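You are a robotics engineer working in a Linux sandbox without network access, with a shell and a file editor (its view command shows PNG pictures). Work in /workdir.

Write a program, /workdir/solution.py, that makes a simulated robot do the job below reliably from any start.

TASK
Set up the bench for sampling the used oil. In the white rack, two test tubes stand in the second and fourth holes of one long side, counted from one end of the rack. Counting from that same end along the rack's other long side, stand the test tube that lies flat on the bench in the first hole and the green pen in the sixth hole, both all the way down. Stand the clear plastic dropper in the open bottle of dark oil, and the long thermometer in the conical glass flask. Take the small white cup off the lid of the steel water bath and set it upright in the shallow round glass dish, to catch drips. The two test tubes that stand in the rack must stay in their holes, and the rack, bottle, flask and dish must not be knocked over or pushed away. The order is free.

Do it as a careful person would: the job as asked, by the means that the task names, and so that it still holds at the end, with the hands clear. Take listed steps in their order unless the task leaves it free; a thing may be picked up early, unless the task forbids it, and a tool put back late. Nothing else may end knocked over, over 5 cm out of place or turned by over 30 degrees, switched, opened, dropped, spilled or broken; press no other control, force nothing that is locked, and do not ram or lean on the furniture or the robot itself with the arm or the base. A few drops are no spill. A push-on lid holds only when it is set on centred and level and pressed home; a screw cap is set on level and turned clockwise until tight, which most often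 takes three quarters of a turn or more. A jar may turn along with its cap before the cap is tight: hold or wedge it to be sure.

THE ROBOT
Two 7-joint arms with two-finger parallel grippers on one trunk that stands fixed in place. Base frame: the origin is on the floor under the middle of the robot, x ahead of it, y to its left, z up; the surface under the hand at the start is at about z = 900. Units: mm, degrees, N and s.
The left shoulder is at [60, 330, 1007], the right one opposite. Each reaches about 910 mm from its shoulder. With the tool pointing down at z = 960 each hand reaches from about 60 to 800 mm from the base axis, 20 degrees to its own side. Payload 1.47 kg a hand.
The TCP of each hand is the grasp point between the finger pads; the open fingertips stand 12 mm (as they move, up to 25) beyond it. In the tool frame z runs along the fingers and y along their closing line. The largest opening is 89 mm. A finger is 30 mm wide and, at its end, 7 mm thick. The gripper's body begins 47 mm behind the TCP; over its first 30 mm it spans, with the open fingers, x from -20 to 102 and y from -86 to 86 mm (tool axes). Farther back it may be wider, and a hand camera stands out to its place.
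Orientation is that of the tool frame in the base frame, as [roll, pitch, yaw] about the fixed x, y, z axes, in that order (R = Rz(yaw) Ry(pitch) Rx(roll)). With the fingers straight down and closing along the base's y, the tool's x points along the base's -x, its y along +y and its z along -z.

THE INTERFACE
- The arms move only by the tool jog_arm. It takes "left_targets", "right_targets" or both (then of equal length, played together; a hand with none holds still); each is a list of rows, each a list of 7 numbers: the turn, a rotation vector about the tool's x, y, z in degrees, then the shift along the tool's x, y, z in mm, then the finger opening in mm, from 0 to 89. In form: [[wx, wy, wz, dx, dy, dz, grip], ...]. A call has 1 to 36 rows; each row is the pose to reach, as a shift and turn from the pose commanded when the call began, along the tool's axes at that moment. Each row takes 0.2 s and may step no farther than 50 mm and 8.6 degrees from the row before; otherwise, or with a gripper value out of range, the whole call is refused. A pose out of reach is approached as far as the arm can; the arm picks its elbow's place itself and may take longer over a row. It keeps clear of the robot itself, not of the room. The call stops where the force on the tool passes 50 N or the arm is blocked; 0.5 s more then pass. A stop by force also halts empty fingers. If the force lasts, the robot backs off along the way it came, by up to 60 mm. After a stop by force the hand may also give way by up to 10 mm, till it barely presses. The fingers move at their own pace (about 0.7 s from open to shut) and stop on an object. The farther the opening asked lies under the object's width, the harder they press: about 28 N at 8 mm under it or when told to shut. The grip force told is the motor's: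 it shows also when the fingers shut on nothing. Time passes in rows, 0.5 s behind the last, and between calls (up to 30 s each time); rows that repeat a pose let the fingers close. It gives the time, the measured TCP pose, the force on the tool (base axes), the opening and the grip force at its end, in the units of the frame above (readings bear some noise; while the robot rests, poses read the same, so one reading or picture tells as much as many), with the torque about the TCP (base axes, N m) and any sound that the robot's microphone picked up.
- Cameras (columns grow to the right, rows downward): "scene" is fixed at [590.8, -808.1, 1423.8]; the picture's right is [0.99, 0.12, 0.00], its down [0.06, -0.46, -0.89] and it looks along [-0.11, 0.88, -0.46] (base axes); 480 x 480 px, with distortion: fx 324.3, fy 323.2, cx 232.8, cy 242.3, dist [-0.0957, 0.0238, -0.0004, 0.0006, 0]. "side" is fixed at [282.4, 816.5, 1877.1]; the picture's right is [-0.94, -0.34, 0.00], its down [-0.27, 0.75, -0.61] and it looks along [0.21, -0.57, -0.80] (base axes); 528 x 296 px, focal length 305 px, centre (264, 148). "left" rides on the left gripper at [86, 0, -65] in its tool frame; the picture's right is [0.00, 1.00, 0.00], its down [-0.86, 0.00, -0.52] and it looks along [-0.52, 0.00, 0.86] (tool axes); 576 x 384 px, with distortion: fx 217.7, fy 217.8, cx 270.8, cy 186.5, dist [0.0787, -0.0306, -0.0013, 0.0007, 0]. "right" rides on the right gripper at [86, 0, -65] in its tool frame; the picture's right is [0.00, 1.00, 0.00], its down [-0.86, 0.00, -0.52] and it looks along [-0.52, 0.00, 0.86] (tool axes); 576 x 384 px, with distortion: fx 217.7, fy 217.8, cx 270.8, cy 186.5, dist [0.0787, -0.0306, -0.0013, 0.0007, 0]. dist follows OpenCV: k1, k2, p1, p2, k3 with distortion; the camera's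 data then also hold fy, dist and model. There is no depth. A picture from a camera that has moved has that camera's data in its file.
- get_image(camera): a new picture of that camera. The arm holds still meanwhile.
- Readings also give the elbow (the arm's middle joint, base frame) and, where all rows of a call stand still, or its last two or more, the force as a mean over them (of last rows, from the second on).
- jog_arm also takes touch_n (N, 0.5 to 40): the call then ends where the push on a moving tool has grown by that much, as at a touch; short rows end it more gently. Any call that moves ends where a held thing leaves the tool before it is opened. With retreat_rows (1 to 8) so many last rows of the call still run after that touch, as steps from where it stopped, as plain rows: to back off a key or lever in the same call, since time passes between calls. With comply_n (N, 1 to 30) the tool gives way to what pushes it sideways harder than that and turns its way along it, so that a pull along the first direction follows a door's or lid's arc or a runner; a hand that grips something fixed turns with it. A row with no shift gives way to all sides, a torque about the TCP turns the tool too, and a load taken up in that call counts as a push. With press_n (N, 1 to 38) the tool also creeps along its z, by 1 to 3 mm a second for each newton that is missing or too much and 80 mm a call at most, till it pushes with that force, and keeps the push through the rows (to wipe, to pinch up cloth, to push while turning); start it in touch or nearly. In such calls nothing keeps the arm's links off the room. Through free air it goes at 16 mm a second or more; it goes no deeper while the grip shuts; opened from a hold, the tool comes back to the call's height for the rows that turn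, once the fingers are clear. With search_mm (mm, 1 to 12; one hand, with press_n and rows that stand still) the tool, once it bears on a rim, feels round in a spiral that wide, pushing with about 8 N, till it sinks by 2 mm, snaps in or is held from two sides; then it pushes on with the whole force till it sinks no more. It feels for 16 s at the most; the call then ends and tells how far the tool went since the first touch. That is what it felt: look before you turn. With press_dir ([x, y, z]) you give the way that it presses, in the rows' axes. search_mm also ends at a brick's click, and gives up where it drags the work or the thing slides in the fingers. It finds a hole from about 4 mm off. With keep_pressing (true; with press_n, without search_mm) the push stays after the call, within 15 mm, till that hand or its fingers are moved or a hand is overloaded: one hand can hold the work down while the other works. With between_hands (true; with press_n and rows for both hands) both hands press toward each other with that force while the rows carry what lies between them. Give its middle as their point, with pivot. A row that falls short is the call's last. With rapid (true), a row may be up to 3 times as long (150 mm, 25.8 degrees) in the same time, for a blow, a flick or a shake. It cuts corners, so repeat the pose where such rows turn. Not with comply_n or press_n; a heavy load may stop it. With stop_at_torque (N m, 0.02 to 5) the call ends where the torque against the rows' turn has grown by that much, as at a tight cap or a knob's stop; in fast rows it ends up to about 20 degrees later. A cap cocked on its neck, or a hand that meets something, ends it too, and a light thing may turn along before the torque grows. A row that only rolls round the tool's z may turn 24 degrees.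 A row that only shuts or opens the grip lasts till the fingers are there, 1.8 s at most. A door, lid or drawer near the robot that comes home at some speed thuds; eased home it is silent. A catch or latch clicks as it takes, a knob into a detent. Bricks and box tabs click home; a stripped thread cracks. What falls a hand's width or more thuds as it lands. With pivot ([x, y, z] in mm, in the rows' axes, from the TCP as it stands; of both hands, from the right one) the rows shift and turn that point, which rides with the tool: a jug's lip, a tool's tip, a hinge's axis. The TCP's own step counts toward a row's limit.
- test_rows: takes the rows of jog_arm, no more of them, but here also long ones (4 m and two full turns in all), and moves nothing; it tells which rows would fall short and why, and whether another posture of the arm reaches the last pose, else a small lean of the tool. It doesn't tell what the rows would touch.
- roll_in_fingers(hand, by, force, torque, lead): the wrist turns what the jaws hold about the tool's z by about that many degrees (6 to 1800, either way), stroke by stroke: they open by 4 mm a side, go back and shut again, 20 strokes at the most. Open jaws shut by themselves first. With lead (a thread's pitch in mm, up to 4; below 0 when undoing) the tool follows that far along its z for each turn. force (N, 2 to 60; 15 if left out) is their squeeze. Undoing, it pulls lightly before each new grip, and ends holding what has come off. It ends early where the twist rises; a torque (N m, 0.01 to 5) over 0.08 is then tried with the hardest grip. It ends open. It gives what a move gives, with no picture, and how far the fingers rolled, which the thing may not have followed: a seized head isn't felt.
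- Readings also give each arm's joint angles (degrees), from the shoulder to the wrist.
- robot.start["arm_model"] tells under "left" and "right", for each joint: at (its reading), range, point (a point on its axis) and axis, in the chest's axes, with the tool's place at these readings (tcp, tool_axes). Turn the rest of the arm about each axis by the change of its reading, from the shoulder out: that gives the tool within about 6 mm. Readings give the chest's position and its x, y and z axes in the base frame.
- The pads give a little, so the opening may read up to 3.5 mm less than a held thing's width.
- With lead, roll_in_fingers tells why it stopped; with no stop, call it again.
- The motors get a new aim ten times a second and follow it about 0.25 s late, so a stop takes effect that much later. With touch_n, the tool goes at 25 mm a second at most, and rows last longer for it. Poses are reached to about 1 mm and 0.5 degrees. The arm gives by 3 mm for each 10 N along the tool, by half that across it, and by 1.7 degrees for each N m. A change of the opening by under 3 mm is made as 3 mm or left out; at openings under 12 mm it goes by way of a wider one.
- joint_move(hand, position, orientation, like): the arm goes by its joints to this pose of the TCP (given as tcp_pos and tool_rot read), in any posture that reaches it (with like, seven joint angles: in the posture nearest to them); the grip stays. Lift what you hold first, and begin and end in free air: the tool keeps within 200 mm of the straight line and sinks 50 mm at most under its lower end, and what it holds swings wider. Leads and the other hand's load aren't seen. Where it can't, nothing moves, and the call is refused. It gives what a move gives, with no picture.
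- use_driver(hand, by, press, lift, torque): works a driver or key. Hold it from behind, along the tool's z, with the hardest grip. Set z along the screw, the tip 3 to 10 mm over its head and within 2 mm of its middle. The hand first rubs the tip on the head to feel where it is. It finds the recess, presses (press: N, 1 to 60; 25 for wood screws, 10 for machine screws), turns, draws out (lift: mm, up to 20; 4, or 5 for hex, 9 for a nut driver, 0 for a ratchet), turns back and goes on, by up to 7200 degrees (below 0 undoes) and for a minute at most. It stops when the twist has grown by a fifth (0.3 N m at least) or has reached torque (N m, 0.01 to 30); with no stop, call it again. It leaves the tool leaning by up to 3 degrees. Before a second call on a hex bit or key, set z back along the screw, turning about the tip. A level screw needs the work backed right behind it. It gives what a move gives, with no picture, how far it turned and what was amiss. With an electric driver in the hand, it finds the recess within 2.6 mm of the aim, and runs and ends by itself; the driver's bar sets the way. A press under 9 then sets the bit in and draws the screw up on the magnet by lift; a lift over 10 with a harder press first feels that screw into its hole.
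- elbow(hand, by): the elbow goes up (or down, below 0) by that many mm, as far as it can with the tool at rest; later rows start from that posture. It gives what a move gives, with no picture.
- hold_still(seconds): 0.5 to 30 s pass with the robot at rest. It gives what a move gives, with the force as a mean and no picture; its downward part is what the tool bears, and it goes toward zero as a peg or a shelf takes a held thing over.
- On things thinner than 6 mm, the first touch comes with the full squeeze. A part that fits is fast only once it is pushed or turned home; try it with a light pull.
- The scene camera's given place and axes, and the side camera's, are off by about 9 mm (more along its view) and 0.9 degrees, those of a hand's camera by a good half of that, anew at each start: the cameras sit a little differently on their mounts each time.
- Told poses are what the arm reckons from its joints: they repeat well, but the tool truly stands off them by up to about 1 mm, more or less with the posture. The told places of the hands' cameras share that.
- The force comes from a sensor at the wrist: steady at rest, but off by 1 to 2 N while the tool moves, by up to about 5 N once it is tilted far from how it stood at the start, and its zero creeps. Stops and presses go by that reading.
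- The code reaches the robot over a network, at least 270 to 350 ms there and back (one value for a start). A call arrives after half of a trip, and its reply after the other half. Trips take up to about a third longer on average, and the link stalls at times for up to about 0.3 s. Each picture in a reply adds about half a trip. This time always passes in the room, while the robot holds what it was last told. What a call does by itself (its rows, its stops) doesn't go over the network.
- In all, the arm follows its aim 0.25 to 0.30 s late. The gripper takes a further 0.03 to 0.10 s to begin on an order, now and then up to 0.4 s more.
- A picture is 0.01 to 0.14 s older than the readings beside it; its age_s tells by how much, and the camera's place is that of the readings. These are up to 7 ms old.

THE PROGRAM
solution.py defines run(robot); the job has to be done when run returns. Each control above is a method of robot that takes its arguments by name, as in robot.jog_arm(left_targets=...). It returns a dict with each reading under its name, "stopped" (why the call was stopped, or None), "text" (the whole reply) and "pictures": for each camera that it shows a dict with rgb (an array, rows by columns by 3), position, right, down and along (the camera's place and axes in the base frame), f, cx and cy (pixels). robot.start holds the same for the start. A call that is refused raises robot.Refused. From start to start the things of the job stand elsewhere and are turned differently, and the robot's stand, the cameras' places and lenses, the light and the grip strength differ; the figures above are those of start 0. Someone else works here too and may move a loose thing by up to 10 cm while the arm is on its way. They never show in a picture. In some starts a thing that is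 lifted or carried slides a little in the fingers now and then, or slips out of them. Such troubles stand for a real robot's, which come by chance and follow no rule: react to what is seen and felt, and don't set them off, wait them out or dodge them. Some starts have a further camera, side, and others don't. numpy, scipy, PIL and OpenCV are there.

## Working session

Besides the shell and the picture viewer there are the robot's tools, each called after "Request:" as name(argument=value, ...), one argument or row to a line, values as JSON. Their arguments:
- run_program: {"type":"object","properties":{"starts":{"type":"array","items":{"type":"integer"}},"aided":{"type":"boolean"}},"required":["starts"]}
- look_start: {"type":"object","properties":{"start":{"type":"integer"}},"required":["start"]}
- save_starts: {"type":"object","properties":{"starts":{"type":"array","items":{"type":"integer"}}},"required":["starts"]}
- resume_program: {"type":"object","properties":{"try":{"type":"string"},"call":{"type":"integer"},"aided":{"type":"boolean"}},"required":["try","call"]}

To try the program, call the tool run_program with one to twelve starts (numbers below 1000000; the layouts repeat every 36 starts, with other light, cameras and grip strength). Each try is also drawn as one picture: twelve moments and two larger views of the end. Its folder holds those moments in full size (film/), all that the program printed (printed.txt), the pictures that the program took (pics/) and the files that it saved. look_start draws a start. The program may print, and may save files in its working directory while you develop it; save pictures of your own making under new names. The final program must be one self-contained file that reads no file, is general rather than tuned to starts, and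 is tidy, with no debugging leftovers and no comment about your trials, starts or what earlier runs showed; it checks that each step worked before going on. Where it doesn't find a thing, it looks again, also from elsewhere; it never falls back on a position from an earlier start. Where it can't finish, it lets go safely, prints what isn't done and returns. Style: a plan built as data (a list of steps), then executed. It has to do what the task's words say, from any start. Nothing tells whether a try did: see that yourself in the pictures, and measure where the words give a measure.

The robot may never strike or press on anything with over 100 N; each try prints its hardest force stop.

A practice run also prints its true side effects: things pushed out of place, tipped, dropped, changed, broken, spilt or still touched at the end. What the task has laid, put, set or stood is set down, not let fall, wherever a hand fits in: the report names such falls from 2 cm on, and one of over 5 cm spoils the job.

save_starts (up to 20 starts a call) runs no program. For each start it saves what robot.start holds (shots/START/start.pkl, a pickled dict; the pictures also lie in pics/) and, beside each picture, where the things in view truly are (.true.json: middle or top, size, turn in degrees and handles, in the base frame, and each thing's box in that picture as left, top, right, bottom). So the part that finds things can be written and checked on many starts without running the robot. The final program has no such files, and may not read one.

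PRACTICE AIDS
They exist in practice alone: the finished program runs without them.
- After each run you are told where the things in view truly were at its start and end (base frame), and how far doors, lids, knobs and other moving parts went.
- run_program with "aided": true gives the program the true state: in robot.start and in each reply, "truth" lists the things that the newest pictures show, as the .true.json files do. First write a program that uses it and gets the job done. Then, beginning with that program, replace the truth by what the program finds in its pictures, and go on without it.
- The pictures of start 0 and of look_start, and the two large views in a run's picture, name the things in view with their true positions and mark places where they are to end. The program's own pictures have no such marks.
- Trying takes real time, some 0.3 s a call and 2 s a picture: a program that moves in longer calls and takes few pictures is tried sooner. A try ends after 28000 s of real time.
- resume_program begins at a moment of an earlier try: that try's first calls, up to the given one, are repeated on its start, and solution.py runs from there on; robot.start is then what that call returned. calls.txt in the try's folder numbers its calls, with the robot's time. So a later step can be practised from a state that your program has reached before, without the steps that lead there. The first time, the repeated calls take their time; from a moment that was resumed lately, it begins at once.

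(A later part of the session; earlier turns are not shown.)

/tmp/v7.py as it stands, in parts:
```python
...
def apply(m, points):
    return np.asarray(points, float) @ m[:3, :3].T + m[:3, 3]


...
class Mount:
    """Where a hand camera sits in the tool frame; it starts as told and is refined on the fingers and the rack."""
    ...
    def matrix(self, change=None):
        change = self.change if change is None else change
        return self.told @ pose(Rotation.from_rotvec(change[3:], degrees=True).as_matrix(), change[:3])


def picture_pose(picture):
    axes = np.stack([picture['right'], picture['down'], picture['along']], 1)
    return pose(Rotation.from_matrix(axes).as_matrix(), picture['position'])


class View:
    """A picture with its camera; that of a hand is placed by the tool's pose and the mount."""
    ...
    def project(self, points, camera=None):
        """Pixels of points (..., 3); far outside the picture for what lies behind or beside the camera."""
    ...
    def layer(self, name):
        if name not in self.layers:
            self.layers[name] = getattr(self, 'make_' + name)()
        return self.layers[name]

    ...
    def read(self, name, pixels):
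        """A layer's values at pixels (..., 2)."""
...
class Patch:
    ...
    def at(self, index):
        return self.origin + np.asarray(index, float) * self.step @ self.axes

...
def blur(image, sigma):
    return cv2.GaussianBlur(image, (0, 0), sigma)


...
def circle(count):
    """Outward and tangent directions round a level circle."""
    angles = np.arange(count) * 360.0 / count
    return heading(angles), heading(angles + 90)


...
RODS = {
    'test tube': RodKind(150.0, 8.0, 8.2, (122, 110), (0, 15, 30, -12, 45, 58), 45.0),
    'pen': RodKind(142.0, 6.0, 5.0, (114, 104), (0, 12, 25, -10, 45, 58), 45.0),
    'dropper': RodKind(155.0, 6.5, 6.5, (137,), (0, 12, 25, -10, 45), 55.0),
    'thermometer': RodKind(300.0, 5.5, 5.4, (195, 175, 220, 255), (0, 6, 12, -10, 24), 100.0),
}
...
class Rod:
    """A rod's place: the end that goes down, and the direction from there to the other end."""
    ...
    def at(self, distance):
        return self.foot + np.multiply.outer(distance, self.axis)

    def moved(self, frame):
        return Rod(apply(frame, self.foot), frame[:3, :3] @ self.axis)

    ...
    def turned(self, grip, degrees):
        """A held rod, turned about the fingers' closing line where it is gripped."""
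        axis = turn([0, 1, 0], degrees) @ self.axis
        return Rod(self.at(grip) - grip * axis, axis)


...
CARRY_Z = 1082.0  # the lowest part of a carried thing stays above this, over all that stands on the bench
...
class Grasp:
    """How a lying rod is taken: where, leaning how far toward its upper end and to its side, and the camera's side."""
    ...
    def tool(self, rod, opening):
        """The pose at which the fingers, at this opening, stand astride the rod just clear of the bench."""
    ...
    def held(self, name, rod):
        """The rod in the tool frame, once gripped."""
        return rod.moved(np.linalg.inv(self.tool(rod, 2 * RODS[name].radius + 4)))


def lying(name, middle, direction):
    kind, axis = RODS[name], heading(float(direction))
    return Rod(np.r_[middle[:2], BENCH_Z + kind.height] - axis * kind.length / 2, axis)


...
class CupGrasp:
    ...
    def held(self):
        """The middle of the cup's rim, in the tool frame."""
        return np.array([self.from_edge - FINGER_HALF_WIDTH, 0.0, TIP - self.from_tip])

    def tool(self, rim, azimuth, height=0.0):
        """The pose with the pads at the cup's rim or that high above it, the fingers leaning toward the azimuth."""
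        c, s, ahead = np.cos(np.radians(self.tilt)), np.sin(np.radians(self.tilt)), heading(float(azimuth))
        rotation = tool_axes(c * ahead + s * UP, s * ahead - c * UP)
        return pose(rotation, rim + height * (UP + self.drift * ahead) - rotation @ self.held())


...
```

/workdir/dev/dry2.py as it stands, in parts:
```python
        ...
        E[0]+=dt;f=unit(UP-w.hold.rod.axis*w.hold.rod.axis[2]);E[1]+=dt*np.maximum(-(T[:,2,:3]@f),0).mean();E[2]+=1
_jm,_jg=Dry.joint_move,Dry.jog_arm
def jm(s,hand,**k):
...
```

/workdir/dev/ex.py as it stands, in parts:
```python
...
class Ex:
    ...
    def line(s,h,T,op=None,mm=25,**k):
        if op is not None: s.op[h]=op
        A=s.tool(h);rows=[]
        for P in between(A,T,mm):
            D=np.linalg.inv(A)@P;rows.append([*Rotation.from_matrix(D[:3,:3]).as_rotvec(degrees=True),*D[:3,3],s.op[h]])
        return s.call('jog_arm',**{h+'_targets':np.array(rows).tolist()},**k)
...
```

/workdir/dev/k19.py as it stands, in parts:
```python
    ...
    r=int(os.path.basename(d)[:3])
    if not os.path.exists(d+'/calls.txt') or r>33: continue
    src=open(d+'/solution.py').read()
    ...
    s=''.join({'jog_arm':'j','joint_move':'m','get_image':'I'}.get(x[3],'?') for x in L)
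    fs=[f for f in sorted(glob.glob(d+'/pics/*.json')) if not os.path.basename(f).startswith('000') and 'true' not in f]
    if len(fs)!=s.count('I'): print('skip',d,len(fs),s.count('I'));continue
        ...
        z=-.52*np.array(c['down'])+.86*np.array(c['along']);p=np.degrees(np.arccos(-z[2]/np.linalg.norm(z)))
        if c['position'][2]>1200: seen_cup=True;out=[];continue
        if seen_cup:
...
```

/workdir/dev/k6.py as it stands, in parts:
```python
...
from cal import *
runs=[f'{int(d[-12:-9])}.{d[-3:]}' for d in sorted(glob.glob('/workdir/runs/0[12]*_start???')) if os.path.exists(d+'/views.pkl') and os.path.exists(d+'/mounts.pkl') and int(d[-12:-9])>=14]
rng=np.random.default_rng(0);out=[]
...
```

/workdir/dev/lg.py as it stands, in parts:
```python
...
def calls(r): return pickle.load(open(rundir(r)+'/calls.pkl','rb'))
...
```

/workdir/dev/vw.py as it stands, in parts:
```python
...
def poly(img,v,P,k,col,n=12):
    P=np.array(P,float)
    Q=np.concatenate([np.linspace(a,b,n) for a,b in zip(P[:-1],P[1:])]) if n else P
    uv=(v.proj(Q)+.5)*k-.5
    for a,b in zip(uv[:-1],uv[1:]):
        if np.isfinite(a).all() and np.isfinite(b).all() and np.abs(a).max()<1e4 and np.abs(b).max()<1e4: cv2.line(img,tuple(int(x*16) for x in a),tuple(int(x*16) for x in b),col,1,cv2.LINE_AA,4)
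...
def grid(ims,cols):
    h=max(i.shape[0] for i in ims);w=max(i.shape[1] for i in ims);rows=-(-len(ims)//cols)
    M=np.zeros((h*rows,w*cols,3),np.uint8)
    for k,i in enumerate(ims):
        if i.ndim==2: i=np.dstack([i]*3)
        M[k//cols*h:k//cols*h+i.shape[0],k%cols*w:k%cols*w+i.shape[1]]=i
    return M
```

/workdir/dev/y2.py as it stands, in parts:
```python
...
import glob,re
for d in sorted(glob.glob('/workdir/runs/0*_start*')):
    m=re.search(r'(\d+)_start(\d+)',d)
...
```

View /workdir/dev/a.png

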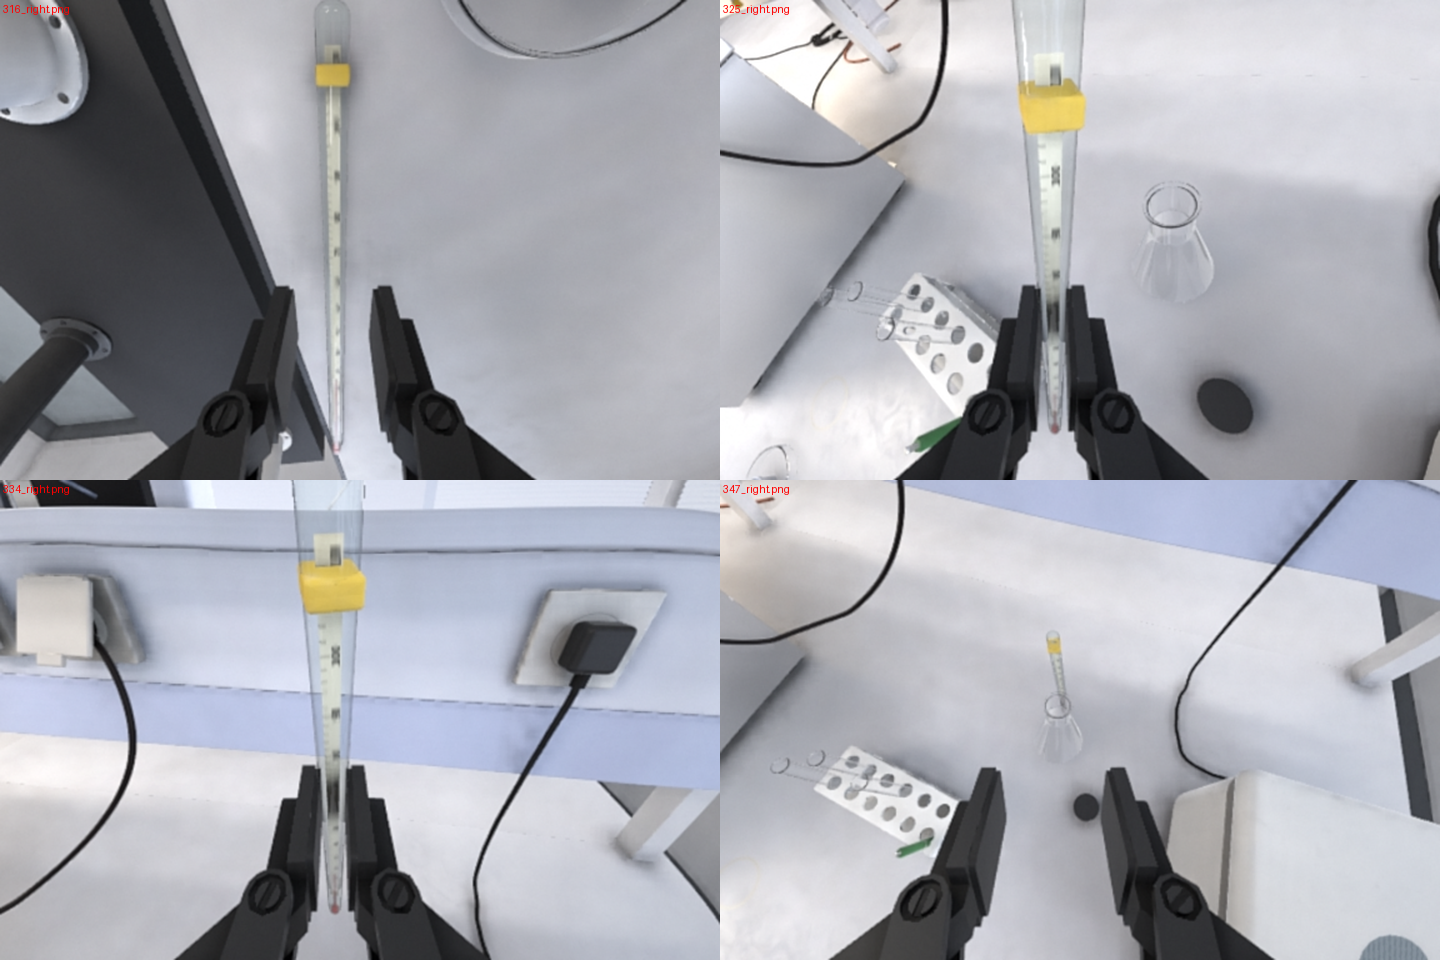

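```bash
cd /workdir; sed -n 1,125p parts/p83_rods.py; cat dev/lg.py; sed -n 140,244p parts/p3_view.py
```

```text
# ---------------------------------------------------------------- finding rods

@dataclass(frozen=True)
class Stroke:
    """A line in a rod's look: a 'band' on its axis, its two 'sides', a 'ring' round it, or a 'cap' over an end."""
    shape: str
    span: tuple         # from and to, in mm from the foot
    radius: float
    beside: float       # how far to each side of the line the ground is sampled
    layer: str
    contrast: float     # by how much the line is typically lower than that, in this layer
    weight: float       # below 0: the line must not be there
    wide: bool = False  # whether it serves to look for the rod over a wide area
    shaded: tuple = ()  # strokes that show in its stead where the bench lies in shade


LOOKS = {
    'test tube': (Stroke('sides', (12, 143), 7.3, 3.0, 'light', 0.03, 3, True,
                         shaded=(Stroke('band', (12, 143), 5.0, 10.5, 'light', -0.035, 3),)),
                  Stroke('band', (12, 143), 2.0, 7.6, 'light', -0.035, 3, True),
                  Stroke('ring', (149.0, 149.0), 8.0, 3.5, 'light', 0.09, 4),
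                  Stroke('ring', (149.0, 149.0), 20.0, 3.5, 'light', 0.09, -4),
                  Stroke('cap', (9, 2), 7.0, 3.0, 'light', 0.04, 0.7),
                  Stroke('ring', (1.0, 1.0), 8.0, 3.5, 'light', 0.12, -2),
                  Stroke('band', (-18, -4), 2.0, 7.6, 'light', -0.035, -1),
                  Stroke('band', (156, 170), 2.0, 7.6, 'light', -0.035, -1)),
    'dropper': (Stroke('band', (30, 148), 1.0, 10.0, 'green', -0.016, 4, True),
                Stroke('band', (6, 32), 0.5, 5.0, 'light', 0.04, 1),
                Stroke('band', (45, 105), 2.8, 7.0, 'light', 0.04, 1.5),
                Stroke('sides', (117, 145), 5.3, 3.5, 'light', 0.04, 2),
                Stroke('cap', (148, 154), 5.0, 3.5, 'light', 0.05, 1),
                Stroke('band', (-18, -3), 0.5, 5.0, 'light', 0.05, -0.7),
                Stroke('band', (160, 176), 1.0, 10.0, 'green', -0.016, -1)),
    'pen': (Stroke('band', (55, 130), 2.0, 9.0, 'green', -0.25, 3, True),
            Stroke('band', (21, 51), 2.5, 8.0, 'light', 0.9, 2),
            Stroke('band', (22, 48), 1.0, 9.0, 'green', -0.2, -1),
            Stroke('band', (-4, 14), 0.0, 9.0, 'light', 0.9, -1),
            Stroke('band', (138, 152), 0.0, 9.0, 'green', -0.25, -1)),
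    'thermometer': (Stroke('band', (110, 268), 1.5, 10.0, 'green', -0.014, 3, True),
                    Stroke('sides', (25, 268), 4.5, 3.0, 'light', 0.06, 2, True),
                    Stroke('band', (4, 14), 1.0, 8.0, 'green', 0.15, 2.5),
                    Stroke('band', (275, 284), 3.0, 11.0, 'warm', -0.3, 3.5)),
}
PIECE = 5  # so many neighbouring points of a stroke are averaged against the picture's grain


@lru_cache(maxsize=None)
def probes(stroke):
    """A stroke's points: how far along the rod, and offsets and directions as (across, toward the eye, lengthwise).

    The first half of them lie on one side of the rod, the second half on the other."""
    start, end = stroke.span
    along_rod = np.full(PIECE, start)
    if stroke.shape == 'ring':
        angles = np.linspace(-64.0, 64.0, PIECE)
        outward, tangents = heading(angles), heading(angles + 90)
    elif stroke.shape == 'cap':
        angles = np.linspace(20.0, 84.0, PIECE)
        outward, tangents = (heading(a)[:, [0, 2, 1]] * [1, 1, np.sign(end - start)] for a in (angles, angles + 90))
    else:
        along_rod = np.linspace(start, end, PIECE * (1 + int((end - start) / 24)))
        outward, tangents = heading(0.0 * along_rod), np.tile(UP, (len(along_rod), 1))
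    return np.tile(along_rod, 2), *(np.concatenate([v, v * [-1, 1, 1]]) for v in (stroke.radius * outward, tangents))


def stroke_likeness(view, stroke, feet, axes, hidden):
    """For rod poses (n, 3): how much the view shows this stroke there, and how much of it the view covers."""
    along_rod, offsets, tangents = probes(stroke)
    points = feet[:, None] + along_rod[:, None] * axes[:, None]
    sight = unit(view.eye - points)
    across = unit(np.cross(axes[:, None], sight))
    lengthwise = np.cross(sight, across) if stroke.shape == 'cap' else axes[:, None]
    basis = (across, np.cross(across, axes[:, None]), lengthwise)
    middle = points + sum(offsets[:, k, None] * basis[k] for k in range(3))
    aside = stroke.beside * unit(np.cross(sum(tangents[:, k, None] * basis[k] for k in range(3)), sight))
    ground = points if stroke.shape == 'band' else middle
    pixels = view.project(np.stack([middle, ground + aside, ground - aside]))
    seen = (view.read('clear', pixels) > 0.99).all(0) & (True if hidden is None else ~hidden(points))
    pieces = (len(feet), 2, -1, PIECE)
    values = (view.read(stroke.layer, pixels) * seen).reshape(3, *pieces).mean(-1)
    share = seen.reshape(pieces).mean(-1)
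    halves = (np.maximum(ridge(*values / (share + 1e-6), stroke.contrast), -0.5) * share).mean(2)
    return 0.5 * (halves.min(1) + halves.mean(1)), seen.mean(1)


def likeness(view, strokes, feet, axes, hidden=None):
    """For rod poses (n, 3): how much the view shows these strokes there, and how much of them it covers."""
    total = cover = 0.0
    for stroke in strokes:
        value, seen = stroke_likeness(view, stroke, feet, axes, hidden)
        for other in stroke.shaded:
            value = np.maximum(value, stroke_likeness(view, other, feet, axes, hidden)[0])
        total = total + stroke.weight * (value if stroke.weight > 0 else np.maximum(value, 0))
        cover = cover + max(stroke.weight, 0) * seen
    whole = sum(max(stroke.weight, 0) for stroke in strokes)
    return total / whole, cover / whole


def fit_lying(view, name, rod, screens, rough=False):
    """Refines a lying rod's place, known to a few mm or only roughly: the rod, its likeness and its cover."""
    half = RODS[name].length / 2
    middle, direction = rod.at(half), bearing(rod.axis)
    marks = np.arange(-3 * half - 20, 3 * half + 20, 4.0)
    screened = view.screened(rod.at(half + marks), screens)

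    def hidden(points):
        return np.interp((points - rod.at(half)) @ rod.axis, marks, screened) > 0.5

    look, body = LOOKS[name], [stroke for stroke in LOOKS[name] if stroke.wide]
    sliding, fine, tilt = np.arange(-0.7 * half, 0.7 * half, 1.5), np.arange(-1.0, 1.1, 0.5), 75 / half
    if rough:
        stages = [(body, [0], np.arange(-6.0, 6.1, 1.5), tilt * np.arange(-4.5, 4.6, 1.5)),
                  (body, sliding[::4], [0], [0]), (body, [0], 2 * fine, 2 * tilt * fine),
                  (look, sliding, [0], [0]), (look, 2 * fine, 2 * fine, [0])]
    else:
        stages = [(look, np.arange(-12.0, 12.1), np.arange(-5.0, 5.1), 3 * tilt * fine)]
    stages += [(look, [0], fine, 1.2 * tilt * fine), (look, fine, fine, [0])]
    for strokes, *steps in stages:
        ahead, aside, turned = np.array(list(product(*steps)), float).T
        middles = middle + ahead[:, None] * heading(direction) + aside[:, None] * heading(direction + 90)
        axes = heading(direction + turned)
        score, cover = likeness(view, strokes, middles - half * axes, axes, hidden)
        change = np.abs(ahead) + np.abs(aside) + np.abs(turned)
        best = np.argmax(score / (cover + 0.3) - (2e-4 if rough else 2e-3) * change)
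        middle, direction = middles[best], direction + turned[best]
from truthy import *
def rundir(r):
    a,_,b=str(r).partition('.');return sorted(glob.glob(f'/workdir/runs/{int(a):03d}_start{b or "*"}'))[0]
def calls(r): return pickle.load(open(rundir(r)+'/calls.pkl','rb'))
def logs(r): return pickle.load(open(rundir(r)+'/views.pkl','rb'))
def mkviews(r,M=None):
    M=M or {h:Mount(MOUNT) for h in HANDS};out=[]
    for l in logs(r):
        v=View(l['picture'],l['hand'],l['tool'],M.get(l['hand']),l['opening'],l['load']);v.tag=l['tag'];v.truth=l['truth'];v.call=l['call'];out.append(v)
    return out,M
def sheet(vs,idx,cols=3,k=1,out='a.png'):
    ims=[]
    for i in idx:
        im=big(vs[i],k);cv2.putText(im,f"{i} {vs[i].hand} {vs[i].tag[-30:]}",(3,14),0,.45,(0,0,255));ims.append(im)
    cv2.imwrite(out,grid(ims,cols))
def inhand(r):
    """pose of the things near a hand, in its tool frame, call by call"""
    for i,(n,k,rd,T,dt) in enumerate(calls(r)):
        if 'time' not in rd or not T or n=='get_image': continue
        for h in HANDS:
            if rd[h+'_finger_force']<5: continue
            I=np.linalg.inv(tool_of(rd,h))
            for t in T:
                nm=NAMES.get(t['name'],t['name'])
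                if nm in RODS:
                    rod=true_rod(nm,t).moved(I);s=-(rod.foot-[0,0,20])@rod.axis
                    if np.linalg.norm(rod.at(np.clip(s,0,RODS[nm].length))-[0,0,20])<25: yield i+1,n,h,nm,rod,rd
                elif nm=='cup' and np.linalg.norm(apply(I,t['centre']))<50: yield i+1,n,h,nm,Rod(apply(I,t['centre']),np.array([0,0,t['tilt']])),rd
if __name__=='__main__':
    if sys.argv[1]=='hand':
        for i,n,h,nm,rod,rd in inhand(sys.argv[2]): print(i,n[:3],h[0],nm[:4],rod.foot.round(),round(np.degrees(np.arctan2(rod.axis[2],rod.axis[0]))) if nm!='cup' else rod.axis[2],rd[h+'_gripper_width'],rd[h+'_finger_force'])
    if sys.argv[1]=='list':
        print([(i,l['hand'],l['tag'].split()[-2:]) for i,l in enumerate(logs(sys.argv[2]))])
    if sys.argv[1]=='show': sheet(mkviews(sys.argv[2])[0],eval(sys.argv[3]),int(sys.argv[4]),float(sys.argv[5]))
        return np.float32(np.clip((1 - span / coarsest) / 0.55, 0, 1))

    def screened(self, points, screens):
        """Which of the points are hidden by one of these solids."""
        rise = np.maximum(self.eye[2] - points[..., 2:], 1.0)
        hidden = np.zeros(points.shape[:-1], bool)
        for height in (3, 25, 50, 75, 105, 135, 170, 220, 280) if screens else ():
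            on_ray = points + (self.eye - points) * np.minimum(height / rise, 0.9)
            for solid in screens:
                hidden |= solid.distance(on_ray) < 3
        return hidden


class Patch:
    """A level grid of points, onto which pictures are laid."""

    def __init__(self, centre, size, step, yaw=0.0):
        self.step = step
        self.axes = np.array([heading(yaw), heading(yaw + 90.0)])
        self.shape = tuple(int(n) for n in np.ceil(np.broadcast_to(size, 2) / step))
        self.origin = np.array(centre, float) - (np.array(self.shape) - 1) / 2 * step @ self.axes
        self.points = self.at(np.stack(np.indices(self.shape), -1))

    def at(self, index):
        return self.origin + np.asarray(index, float) * self.step @ self.axes

    def lay(self, view, name, screens=()):
        """The layer as it falls on the grid, and where the view covers the grid."""
        pixels = view.project(self.points)
        cover = view.read('clear', pixels) > 0.99
        skip = max(1, int(8 / self.step))
        hidden = view.screened(self.points[::skip, ::skip], screens)
        cover &= ~hidden.repeat(skip, 0).repeat(skip, 1)[:self.shape[0], :self.shape[1]]
        return view.read(name, pixels), cover.astype(np.float32)

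    def ahead(self, image, offset):
        """For each place, the image's value at this offset from it."""
        di, dj = self.axes @ offset / self.step
        return cv2.warpAffine(image, np.array([[1, 0, -dj], [0, 1, -di]]), image.shape[::-1])

    def mean_along(self, image, span):
        """For each place, the image's mean over a line of this span with its middle there."""
        image = (self.ahead(image, span / 4) + self.ahead(image, -span / 4)) / 2
        return image if np.linalg.norm(span) < 3.5 * self.step else self.mean_along(image, span / 2)

    def highest(self, image, border):
        """Where the image is highest, leaving out a border of that many mm, and its value there."""
        n = max(int(border / self.step), 1)
        inner = image[n:-n, n:-n]
        i, j = np.add(np.unravel_index(inner.argmax(), inner.shape), n)
        index = i - 1 + summit(image[i - 1:i + 2, j])[0], j - 1 + summit(image[i, j - 1:j + 2])[0]
        return self.at(index), float(image[i, j])


def blur(image, sigma):
    return cv2.GaussianBlur(image, (0, 0), sigma)


def correlate(image, kernel):
    return cv2.filter2D(image, -1, np.float32(kernel), borderType=cv2.BORDER_CONSTANT)


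def slopes(image):
    return cv2.Sobel(image, -1, 0, 1, scale=0.125), cv2.Sobel(image, -1, 1, 0, scale=0.125)


def summit(values):
    """Place of the maximum along the last axis, between samples, and its height."""
    i = np.clip(values.argmax(-1), 1, values.shape[-1] - 2)[..., None]
    a, b, c = (np.take_along_axis(values, i + k, -1)[..., 0] for k in (-1, 0, 1))
    return i[..., 0] + np.clip(0.5 * (a - c) / np.minimum(a - 2 * b + c, -1e-9), -1, 1), b


def onto_level(rays, camera, z):
    """Where rays of a camera meet the level z."""
    d = rays @ camera[:3, :3].T
    return camera[:3, 3] + d * ((z - camera[2, 3]) / d[:, 2])[:, None]


class Trace:
    """Edges (bright toward the outward side) or dark lines, looked for across a curve as a view shows it."""

    def __init__(self, view, points, tangents, outward, reach, kind, camera=None, layer='grey', sigma=0.8):
        self.view = view
        start = view.project(points, camera)
        along = unit(view.project(points + 0.2 * tangents, camera) - start)
        self.normal = along[:, ::-1] * [1, -1]
        self.normal *= np.sign(((view.project(points + 0.2 * outward, camera) - start) * self.normal).sum(1))[:, None]
        steps = np.arange(-reach - 3.0, reach + 3.01, 0.5)
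        line = start[:, None] + steps[:, None] * self.normal[:, None]
        profile = np.mean([view.read(layer, line + k * along[:, None]) for k in (-1, 0, 1)], 0)
        response = ndimage.gaussian_filter1d(profile, 2 * sigma, axis=1, order=1 if kind == 'edge' else 2)
        where, self.strength = summit(response[:, 6:-6] * (1 - 0.4 * (steps[6:-6] / reach) ** 2))
        self.pixels = start + (0.5 * where - reach)[:, None] * self.normal
        self.seen = view.read('clear', self.pixels) > 0.99

    def misses(self, points, camera=None):
        """By how many pixels the curve lies outward of what was found."""
        return ((self.view.project(points, camera) - self.pixels) * self.normal).sum(1)


def circle(count):
    """Outward and tangent directions round a level circle."""
    angles = np.arange(count) * 360.0 / count
    return heading(angles), heading(angles + 90)
```

```bash
cd /workdir/dev; cat > k21.py <<'EOF'
# all pictures of a held thermometer -> held.pkl: (run, tag, picture, rod as planned)
from lg import *
from PIL import Image
import re
def load(f):
    c=json.load(open(f));c['rgb']=np.array(Image.open(f.replace('.json','.png')).convert('RGB'));return c
out=[]
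for d in sorted(glob.glob('/workdir/runs/0*_start*')):
    r=int(os.path.basename(d)[:3]);nm=os.path.basename(d)
    if r<11: continue
    if os.path.exists(d+'/views.pkl'):
        try: L=pickle.load(open(d+'/views.pkl','rb'));M=pickle.load(open(d+'/mounts.pkl','rb'))
        except Exception as e: print('no',nm,e);continue
        for i,l in enumerate(L):
            h=l.get('hold')
            if h and h['name']=='thermometer' and l['hand']:
                m=Mount(np.linalg.inv(l['tool'])@picture_pose(l['picture']));m.change=M[l['hand']]
                out.append(dict(run=nm,i=i,picture=l['picture'],tool=l['tool'],mount=m.matrix(),rod=(h['rod'].foot,h['rod'].axis),g=(h['grasp'].grip,h['grasp'].pitch,h['grasp'].camera_at_foot),opening=l['opening']))
        continue
    if not os.path.exists(d+'/calls.txt'): continue
    L=[l.split() for l in open(d+'/calls.txt') if l[0].isdigit()]
    if len(L)<200: continue
    s=''.join({'jog_arm':'j','joint_move':'m','get_image':'I'}.get(x[3],'?') for x in L)
    fs=[f for f in sorted(glob.glob(d+'/pics/*.json')) if not os.path.basename(f).startswith('000') and 'true' not in f]
    if len(fs)!=s.count('I'): continue
    cup=False;mine=[]
    for m in re.finditer('IjIjjjj',s):
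        k=s[:m.start()+2].count('I');c=json.load(open(fs[k]))
        if c['position'][2]>1200: cup=True;mine=[];continue
        if not cup: continue
        T=picture_pose(c)@np.linalg.inv(MOUNT);p=np.degrees(np.arccos(-T[2,2]))
        rest=re.match(r'[mI]*Ij',s[m.end():])
        if not rest: continue
        n=rest[0].count('I');A=picture_pose(json.load(open(fs[k+n])))@np.linalg.inv(MOUNT)
        cf=A[2,0]<0;p=min((0,6,12,24,10),key=lambda x:abs(x-p));p=-10 if p==10 else p
        best=None
        for grip in RODS['thermometer'].grips:
            g=Grasp(grip,p,cf);rod=g.held('thermometer',lying('thermometer',np.array([500,0,0]),0));e=abs(apply(A,rod.foot)[2]-CARRY_Z)
            if best is None or e<best[0]: best=e,g,rod
        if best[0]>4: print('unsure',nm,p,best[:2]);continue
        for j in range(1,n+1):
            c=load(fs[k+j]);mine.append(dict(run=nm,i=k+j,picture=c,tool=picture_pose(c)@np.linalg.inv(MOUNT),mount=MOUNT,rod=(best[2].foot,best[2].axis),g=(best[1].grip,p,bool(cf)),opening=11.))
    out+=mine
pickle.dump(out,open('/tmp/held.pkl','wb'));print(len(out),len({o['run'] for o in out}))
EOF
python k21.py
```

```text
unsure 023_start494 -10 (np.float64(39.227115633347466), Grasp(grip=175, pitch=-10, camera_at_foot=np.False_, roll=0.0))
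unsure 023_start498 0 (np.float64(52.9085809623939), Grasp(grip=175, pitch=0, camera_at_foot=np.False_, roll=0.0))
unsure 025_start608 24 (np.float64(96.80066274622311), Grasp(grip=175, pitch=24, camera_at_foot=np.False_, roll=0.0))
398 160
```

```bash
cd /workdir/dev; cat > k22.py <<'EOF'
from lg import *
H=pickle.load(open('/tmp/held.pkl','rb'))
class M:
    def __init__(s,m): s.m=m
    def matrix(s): return s.m
def view(o): return View(o['picture'],'right',o['tool'],M(o['mount']),o['opening'],None)
if __name__=='__main__':
  ims=[];seen={}
  for o in H: seen.setdefault(o['run'],[]).append(o)
  runs=[r for r in seen if r[:3] in sys.argv[1].split(',')]
  for r in runs:
    for o in seen[r][-2:]:
      v=view(o);rod=Rod(*o['rod']).moved(o['tool']);k=3
      im=big(v,k)
      for t in (0,9,279.5):
        p=(v.project(rod.at(np.array([t])))[0]+.5)*k
        cv2.line(im,(int(p[0])-40,int(p[1])),(int(p[0])-28,int(p[1])),(0,255,0),2)
      x=int(v.project(apply(o['tool'],[[0,0,20]]))[0,0]*k)
      im=im[270*k:,x-42:x+42].copy();cv2.putText(im,r[1:3]+' '+r[9:],(2,12),0,.45,(0,255,255));cv2.putText(im,'%d %d %d'%o['g'],(2,26),0,.42,(0,255,255));ims.append(im)
  cv2.imwrite('a.png',grid(ims,20))
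EOF
python k22.py 039,037,033
```

```text
(no output)
```

View /workdir/dev/a.png

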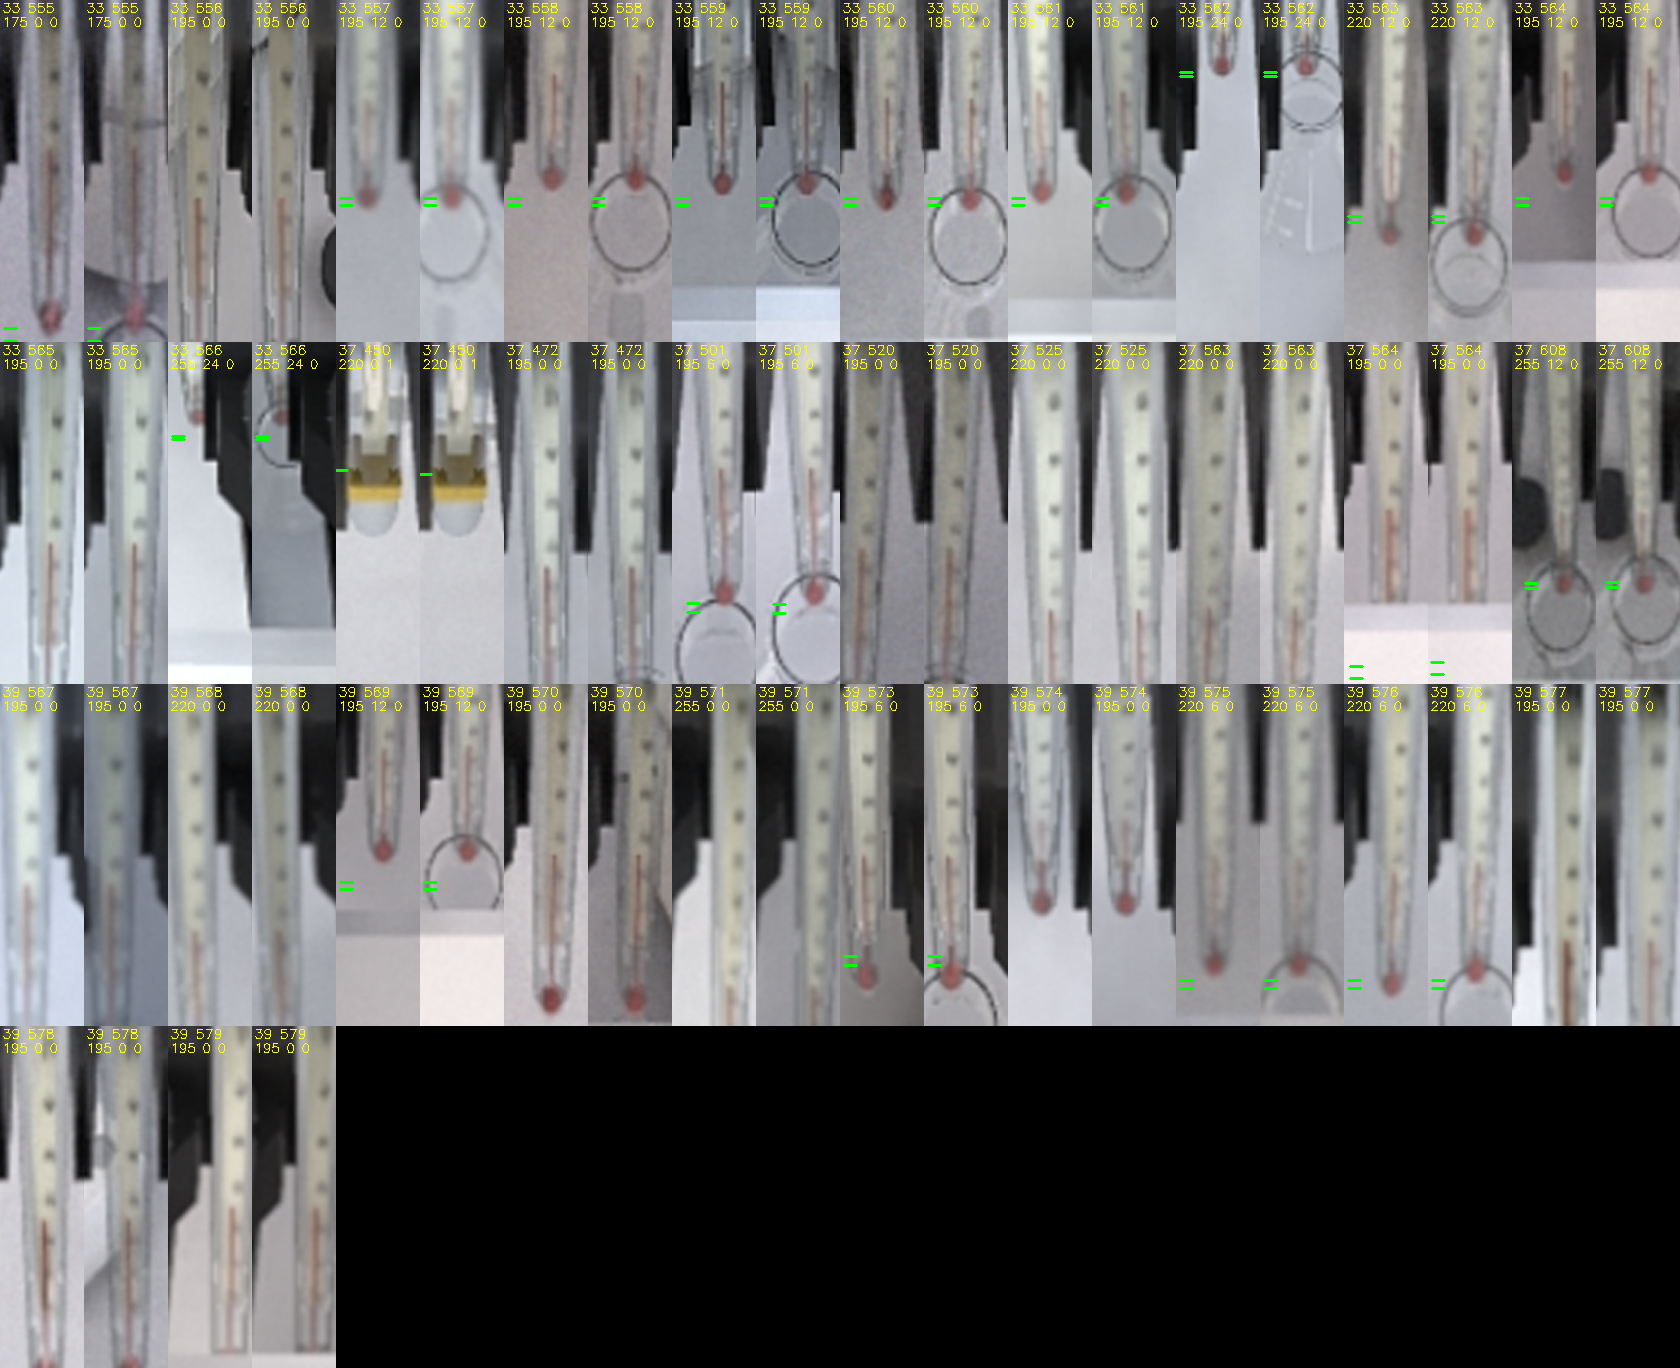

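```bash
cd /workdir/dev; cat > k23.py <<'EOF'
from k22 import *
def spot(v):
    red=v.layer('colour')@np.float32([1,-.5,-.5]);return blur(red,1.5)-blur(red,5.0)
def fit(v,rod,grip,at=7.0):
    turns=np.arange(-10,30.1,.25)
    b=np.array([rod.turned(grip,t).at(at) for t in turns])[:,None]+np.outer(np.arange(-9,9.1,1.),[0,1,0])
    px=v.project(apply(v.tool,b));v.layers['spot']=spot(v)
    s=v.read('spot',px)*((px>1).all(-1)&(px<np.array(v.rgb.shape[1::-1])-2).all(-1))
    i,j=np.unravel_index(s.argmax(),s.shape);return turns[i],s[i,j],j-9,px[i,j]
if __name__=='__main__':
  seen={}
  for o in H: seen.setdefault(o['run'],[]).append(o)
  r=Rod(*H[0]['rod']);print('turn +5 moves the foot by',r.turned(195,5).foot-r.foot)
  for r in seen:
    o=seen[r][-1]
    if o['g'][2]: continue
    res=[fit(view(o),Rod(*o['rod']),o['g'][0]) for o in seen[r][-3:]]
    print(r[:3],r[9:],'%d/%d'%o['g'][:2],' '.join('%.1f:%.2f'%x[:2] for x in res),'y%d'%res[-1][2],end=' | ')
EOF
python k23.py
```

```text
turn +5 moves the foot by [ 0.74 -0.   17.  ]
011 300 255/0 7.5:0.05 7.0:0.06 6.5:0.06 y-3 | 011 301 195/0 13.5:0.07 8.2:0.07 8.2:0.07 y1 | 011 302 195/24 0.2:0.17 0.2:0.16 0.0:0.15 y0 | 011 305 195/12 0.0:0.20 -0.2:0.24 -0.2:0.23 y-1 | 012 362 195/0 7.0:0.17 13.8:0.08 2.0:0.09 y-1 | 012 381 195/12 -0.2:0.23 -0.5:0.23 -0.2:0.23 y-1 | 012 385 195/0 11.8:0.05 10.2:0.06 11.5:0.06 y1 | 012 386 195/24 0.2:0.14 0.2:0.17 0.2:0.15 y-2 | 012 387 195/0 0.2:0.19 0.2:0.18 0.5:0.18 y-1 | 012 392 255/24 27.0:0.18 27.0:0.19 27.0:0.18 y9 | 013 401 195/12 0.0:0.23 0.0:0.24 -0.2:0.24 y2 | 013 404 195/0 12.8:0.07 13.2:0.07 12.5:0.07 y0 | 013 411 175/0 8.5:0.09 8.2:0.07 8.5:0.07 y-2 | 013 412 195/0 12.0:0.07 11.2:0.07 11.8:0.07 y3 | 013 423 195/12 -0.2:0.23 -0.5:0.22 -0.5:0.24 y0 | 013 428 195/12 -0.5:0.26 -0.5:0.20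 -0.5:0.19 y2 | 015 433 195/0 20.5:0.05 21.5:0.04 2.5:0.03 y-4 | 015 447 175/0 1.0:0.24 0.5:0.16 y0 | 016 432 195/12 0.2:0.19 0.2:0.18 0.2:0.18 y0 | 016 435 195/12 -0.2:0.14 -0.5:0.20 -0.2:0.19 y-2 | 016 436 195/12 0.0:0.18 -0.5:0.19 -0.5:0.19 y-1 | 016 438 195/0 11.8:0.08 12.2:0.07 5.0:0.08 y1 | 016 439 195/0 12.2:0.09 9.2:0.10 9.0:0.10 y-2 | 016 450 195/12 3.5:0.04 6.0:0.02 7.0:0.02 y-4 | 016 454 195/24 0.2:0.15 0.2:0.13 0.2:0.12 y3 | 016 455 220/12 -0.8:0.18 -1.0:0.19 -0.8:0.20 y-1 | 017 441 195/24 0.8:0.14 0.8:0.17 0.8:0.14 y-1 | 017 451 195/24 0.0:0.16 0.0:0.21 0.0:0.22 y1 | 017 452 195/12 -0.5:0.22 -0.5:0.22 -0.5:0.22 y0 | 017 456 195/12 0.0:0.18 0.2:0.21 0.2:0.20 y0 | 017 460 195/12 1.0:0.22 1.0:0.21 0.8:0.19 y0 | 018 450 195/12 -0.2:0.19 y-3 | 018 461 195/12 0.0:0.25 0.2:0.23 -0.2:0.22 y1 | 018 462 195/0 11.5:0.07 11.2:0.09 11.0:0.09 y2 | 018 463 195/12 0.2:0.17 0.0:0.24 0.0:0.24 y-1 | 018 464 195/24 0.2:0.09 0.2:0.17 0.2:0.16 y0 | 018 465 195/12 0.2:0.18 0.5:0.24 0.2:0.23 y0 | 018 466 175/0 0.0:0.21 -0.2:0.22 0.0:0.21 y0 | 018 467 220/12 0.2:0.24 0.0:0.21 0.0:0.22 y2 | 019 432 255/0 19.5:0.04 8.8:0.03 15.2:0.03 y-3 | 019 450 255/0 7.0:0.05 6.2:0.05 6.2:0.05 y2 | 019 463 255/0 6.5:0.05 6.8:0.06 6.8:0.06 y2 | 019 467 255/0 9.0:0.05 8.8:0.04 8.8:0.04 y3 | 021 471 195/12 0.2:0.17 0.0:0.23 0.0:0.22 y1 | 021 473 195/12 -0.2:0.26 -0.8:0.21 -0.8:0.20 y1 | 021 474 195/0 0.8:0.18 0.8:0.18 0.5:0.15 y-1 | 021 475 195/0 0.8:0.24 0.5:0.20 0.5:0.20 y1 | 021 476 195/0 12.0:0.08 12.2:0.08 12.5:0.08 y-1 | 021 477 195/12 0.2:0.20 0.2:0.24 0.0:0.22 y-1 | 021 478 195/12 0.0:0.13 0.0:0.21 0.0:0.19 y0 | 021 480 195/12 0.8:0.11 0.8:0.20 0.5:0.20 y3 | 021 481 195/12 0.0:0.27 0.0:0.25 -0.2:0.25 y-1 | 021 482 195/24 -0.8:0.20 -0.8:0.19 -0.5:0.17 y-1 | 021 483 175/0 0.8:0.15 1.0:0.16 0.8:0.16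 y-1 | 022 484 195/0 1.8:0.06 6.0:0.07 y-9 | 022 485 195/12 -1.0:0.15 -1.0:0.18 y1 | 022 486 195/12 1.8:0.21 1.8:0.23 y-1 | 022 487 195/12 -1.0:0.29 -1.0:0.25 y0 | 022 488 195/12 1.8:0.18 1.8:0.24 y-4 | 022 489 220/12 0.5:0.18 0.5:0.20 y-6 | 022 490 195/24 -0.2:0.12 -0.2:0.15 y-1 | 022 491 220/12 0.2:0.13 0.2:0.17 y-2 | 022 492 195/12 2.2:0.17 2.2:0.23 y2 | 022 493 195/0 9.2:0.07 11.8:0.06 y-3 | 023 494 195/12 0.2:0.20 0.2:0.23 y3 | 023 495 195/0 5.5:0.04 5.2:0.04 y-9 | 023 496 195/12 -3.5:0.21 -3.5:0.24 y3 | 023 497 195/12 -0.8:0.25 -0.8:0.21 y6 | 023 498 195/0 12.2:0.07 11.8:0.08 y1 | 023 499 195/24 1.8:0.17 1.8:0.17 y5 | 023 501 195/12 1.2:0.24 1.5:0.19 1.5:0.23 y-5 | 023 502 175/0 -0.2:0.11 -0.2:0.14 y1 | 023 503 220/12 3.5:0.19 3.5:0.19 y4 | 023 504 195/12 -0.2:0.17 -0.2:0.21 y0 | 023 505 195/0 13.2:0.09 14.2:0.06 y3 | 023 572 255/24 30.0:0.20 30.0:0.18 y2 | 024 498 195/0 11.2:0.08 10.5:0.08 10.5:0.07 y-1 | 025 506 195/0 9.2:0.15 9.8:0.08 y-2 | 025 507 195/12 -2.2:0.15 -2.0:0.22 y1 | 025 508 195/12 2.2:0.16 2.2:0.22 y-2 | 025 509 195/12 1.2:0.22 1.0:0.22 y2 | 025 510 195/0 11.2:0.08 11.2:0.07 y-6 | 025 511 195/0 11.5:0.10 11.8:0.10 y8 | 025 512 195/0 12.0:0.07 11.2:0.08 y2 | 025 513 195/12 1.2:0.22 1.2:0.21 y2 | 025 529 195/0 13.0:0.08 12.5:0.07 y1 | 025 531 195/12 -1.5:0.23 -1.5:0.22 y-1 | 025 534 195/0 13.0:0.06 13.2:0.07 y-2 | 025 608 220/0 8.2:0.04 10.8:0.03 y-8 | 026 608 195/24 0.2:0.14 0.0:0.16 0.2:0.17 y-1 | 027 514 195/0 11.8:0.08 12.0:0.07 y5 | 027 516 195/12 3.2:0.16 3.2:0.20 y3 | 027 517 195/0 12.5:0.07 10.0:0.06 y2 | 027 518 195/24 -1.2:0.20 -1.2:0.18 y-5 | 027 519 175/0 0.0:0.18 0.2:0.17 y9 | 027 520 195/0 8.0:0.06 5.8:0.07 y5 | 027 521 195/12 0.8:0.20 1.0:0.19 y-5 | 027 522 195/24 0.5:0.15 0.5:0.18 y-2 | 027 523 195/12 1.5:0.21 1.5:0.21 y0 | 027 524 195/12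 1.5:0.21 1.5:0.22 y4 | 027 526 195/24 0.2:0.14 0.2:0.17 y0 | 029 520 195/0 11.2:0.07 10.8:0.07 y6 | 029 527 195/12 2.5:0.19 2.5:0.23 y-2 | 029 528 195/12 0.2:0.21 0.5:0.25 y-2 | 029 530 195/24 1.8:0.16 1.8:0.14 y-1 | 029 532 195/12 0.5:0.20 0.5:0.21 y3 | 029 533 195/12 1.2:0.19 1.2:0.23 y-2 | 029 535 195/24 2.0:0.09 2.0:0.16 y-3 | 029 537 195/12 0.0:0.26 0.0:0.24 y4 | 029 538 195/0 8.0:0.08 8.2:0.07 y3 | 029 539 220/12 2.2:0.18 2.2:0.18 y3 | 029 540 195/12 0.2:0.15 0.2:0.20 y2 | 029 541 195/0 4.8:0.13 7.2:0.07 y9 | 030 542 195/0 9.2:0.12 10.0:0.09 y3 | 030 544 195/12 2.8:0.20 2.8:0.20 y-4 | 030 545 195/12 2.0:0.23 2.0:0.19 y-6 | 030 546 195/0 11.0:0.07 6.0:0.07 y1 | 030 547 195/0 4.8:0.02 1.8:0.20 y-9 | 030 548 195/0 1.8:0.15 1.8:0.14 y-2 | 030 549 195/12 0.5:0.27 0.5:0.24 y-1 | 030 550 195/12 2.0:0.21 2.0:0.22 y-2 | 030 552 195/12 0.5:0.14 0.5:0.22 y-4 | 030 553 195/0 1.8:0.29 1.8:0.21 y0 | 030 554 195/24 2.8:0.16 2.8:0.12 y-2 | 032 543 195/12 -1.2:0.15 -1.2:0.22 y-3 | 032 547 195/0 1.8:0.04 1.8:0.07 y-9 | 033 555 175/0 0.8:0.18 1.0:0.17 y2 | 033 556 195/0 11.5:0.09 12.2:0.09 y-5 | 033 557 195/12 0.2:0.14 0.2:0.18 y-4 | 033 558 195/12 2.0:0.19 2.0:0.24 y2 | 033 559 195/12 1.5:0.24 1.5:0.19 y3 | 033 560 195/12 0.0:0.21 0.0:0.22 y1 | 033 561 195/12 0.8:0.19 0.5:0.21 y-4 | 033 562 195/24 1.0:0.21 0.8:0.20 y1 | 033 563 220/12 -1.5:0.12 -1.5:0.20 y1 | 033 564 195/12 2.5:0.19 2.5:0.19 y4 | 033 565 195/0 11.5:0.07 11.2:0.07 y2 | 033 566 255/24 2.0:0.15 2.0:0.16 y-5 | 037 472 195/0 11.0:0.06 10.8:0.06 10.8:0.06 y-2 | 037 501 195/6 1.2:0.16 1.0:0.24 1.0:0.23 y0 | 037 520 195/0 12.2:0.07 6.8:0.07 11.8:0.07 y2 | 037 525 220/0 9.8:0.07 9.5:0.05 9.2:0.05 y-1 | 037 563 220/0 7.8:0.04 7.2:0.05 7.0:0.05 y-2 | 037 564 195/0 12.2:0.08 12.5:0.10 12.5:0.10 y0 | 037 608 255/12 0.2:0.18 0.0:0.18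 0.0:0.19 y-1 | 038 501 195/6 0.0:0.18 0.8:0.24 y1 | 038 563 255/6 0.5:0.10 0.0:0.22 y-2 | 039 567 195/0 11.5:0.06 11.8:0.06 y-6 | 039 568 220/0 9.2:0.05 9.8:0.05 y-6 | 039 569 195/12 3.0:0.23 3.0:0.21 y1 | 039 570 195/0 3.0:0.29 3.0:0.26 y1 | 039 571 255/0 7.0:0.05 6.8:0.05 y5 | 039 573 195/6 -1.5:0.23 -1.5:0.20 -1.5:0.26 y-6 | 039 574 195/0 11.0:0.17 11.0:0.22 y-4 | 039 575 220/6 1.2:0.20 1.2:0.20 y-2 | 039 576 220/6 -0.2:0.19 0.8:0.23 y1 | 039 577 195/0 6.2:0.13 6.5:0.06 y4 | 039 578 195/0 11.5:0.11 1.8:0.12 y1 | 039 579 195/0 13.8:0.06 12.2:0.08 y7 | 
```

```bash
cd /workdir/dev; cat > k24.py <<'EOF'
from k22 import *
def fit(v,rod,grip,at=7.0,R=6.0,sg=1.5):
    turns=np.arange(-8,22.1,.25)
    b=np.array([rod.turned(grip,t).at(at) for t in turns])[:,None]+np.outer(np.arange(-6,6.1,1.),[0,1,0])
    px=v.project(apply(v.tool,b));v.layers['red']=blur(v.layer('colour')@np.float32([1,-.5,-.5]),sg)
    s=v.read('red',px)-v.read('red',px+R*circle(8)[0][:,None,None,:2]).max(0)
    i,j=np.unravel_index(s.argmax(),s.shape);return turns[i],s[i,j],j-6,px[i,j]
if __name__=='__main__':
  seen={}
  for o in H: seen.setdefault(o['run'],[]).append(o)
  for R in (6,8):
   A=[]
   for r in seen:
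    for o in seen[r]:
      if o['g'][2]: continue
      v=view(o);rod=Rod(*o['rod']);t,s,y,px=fit(v,rod,o['g'][0],R=R);row=v.project(apply(v.tool,[rod.at(7.)]))[0,1]
      A.append((t,s,row,v.tool[2,2],r,o['g']))
   far=sorted([a for a in A if abs(a[0])>4],key=lambda a:-a[1]);near=sorted([a for a in A if abs(a[0])<=4 and a[2]<368],key=lambda a:a[1])
   print(R,'far',len(far),[('%.1f %.2f'%a[:2],a[4][1:3]+a[4][9:]) for a in far[:10]]);print('near',len(near),np.percentile([a[1] for a in near],[0,2,5,10,25,50,90]))
   print('missed',[('%.1f %.2f row%.0f'%a[:3],a[4][1:3]+a[4][9:]) for a in far if a[2]<368])
  ims=[]
  for r in ('012_start392','023_start572','016_start450'):
    o=seen[r][-1];v=view(o);im=big(v,2);rod=Rod(*o['rod']).moved(o['tool']);poly(im,type('V',(),{'proj':lambda s,P:v.project(P)+[25,0]})(),rod.at(np.array([0,250.])),2,(0,255,0));ims.append(im[:,300:850])
  cv2.imwrite('a.png',grid(ims,3))
EOF
python k24.py
```

```text
6 far 144 [('11.2 0.22', '39574'), ('11.2 0.17', '39574'), ('6.8 0.04', '19463'), ('6.8 0.04', '19463'), ('9.0 0.03', '30542'), ('8.5 0.03', '16450'), ('11.0 0.03', '15433'), ('11.0 0.03', '18462'), ('9.2 0.02', '30542'), ('11.5 0.02', '33556')]
near 215 [0.07 0.11 0.12 0.14 0.16 0.2  0.25]
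missed [('8.5 0.03 row337', '16450'), ('15.8 0.02 row365', '13411'), ('6.5 0.02 row337', '16450'), ('7.0 0.01 row336', '16450'), ('13.0 0.01 row365', '13411'), ('13.5 0.01 row364', '13411')]
8 far 147 [('11.0 0.24', '39574'), ('11.0 0.18', '39574'), ('6.8 0.05', '19463'), ('6.8 0.04', '19463'), ('11.0 0.03', '15433'), ('9.2 0.03', '30542'), ('10.5 0.03', '18462'), ('11.8 0.03', '33556'), ('6.0 0.03', '30546'), ('10.5 0.03', '18462')]
near 215 [0.05 0.11 0.12 0.14 0.17 0.22 0.27]
missed [('8.2 0.02 row337', '16450'), ('16.0 0.02 row365', '13411'), ('6.5 0.02 row337', '16450'), ('13.0 0.01 row365', '13411'), ('6.2 0.01 row336', '16450'), ('13.2 0.01 row364', '13411')]
```

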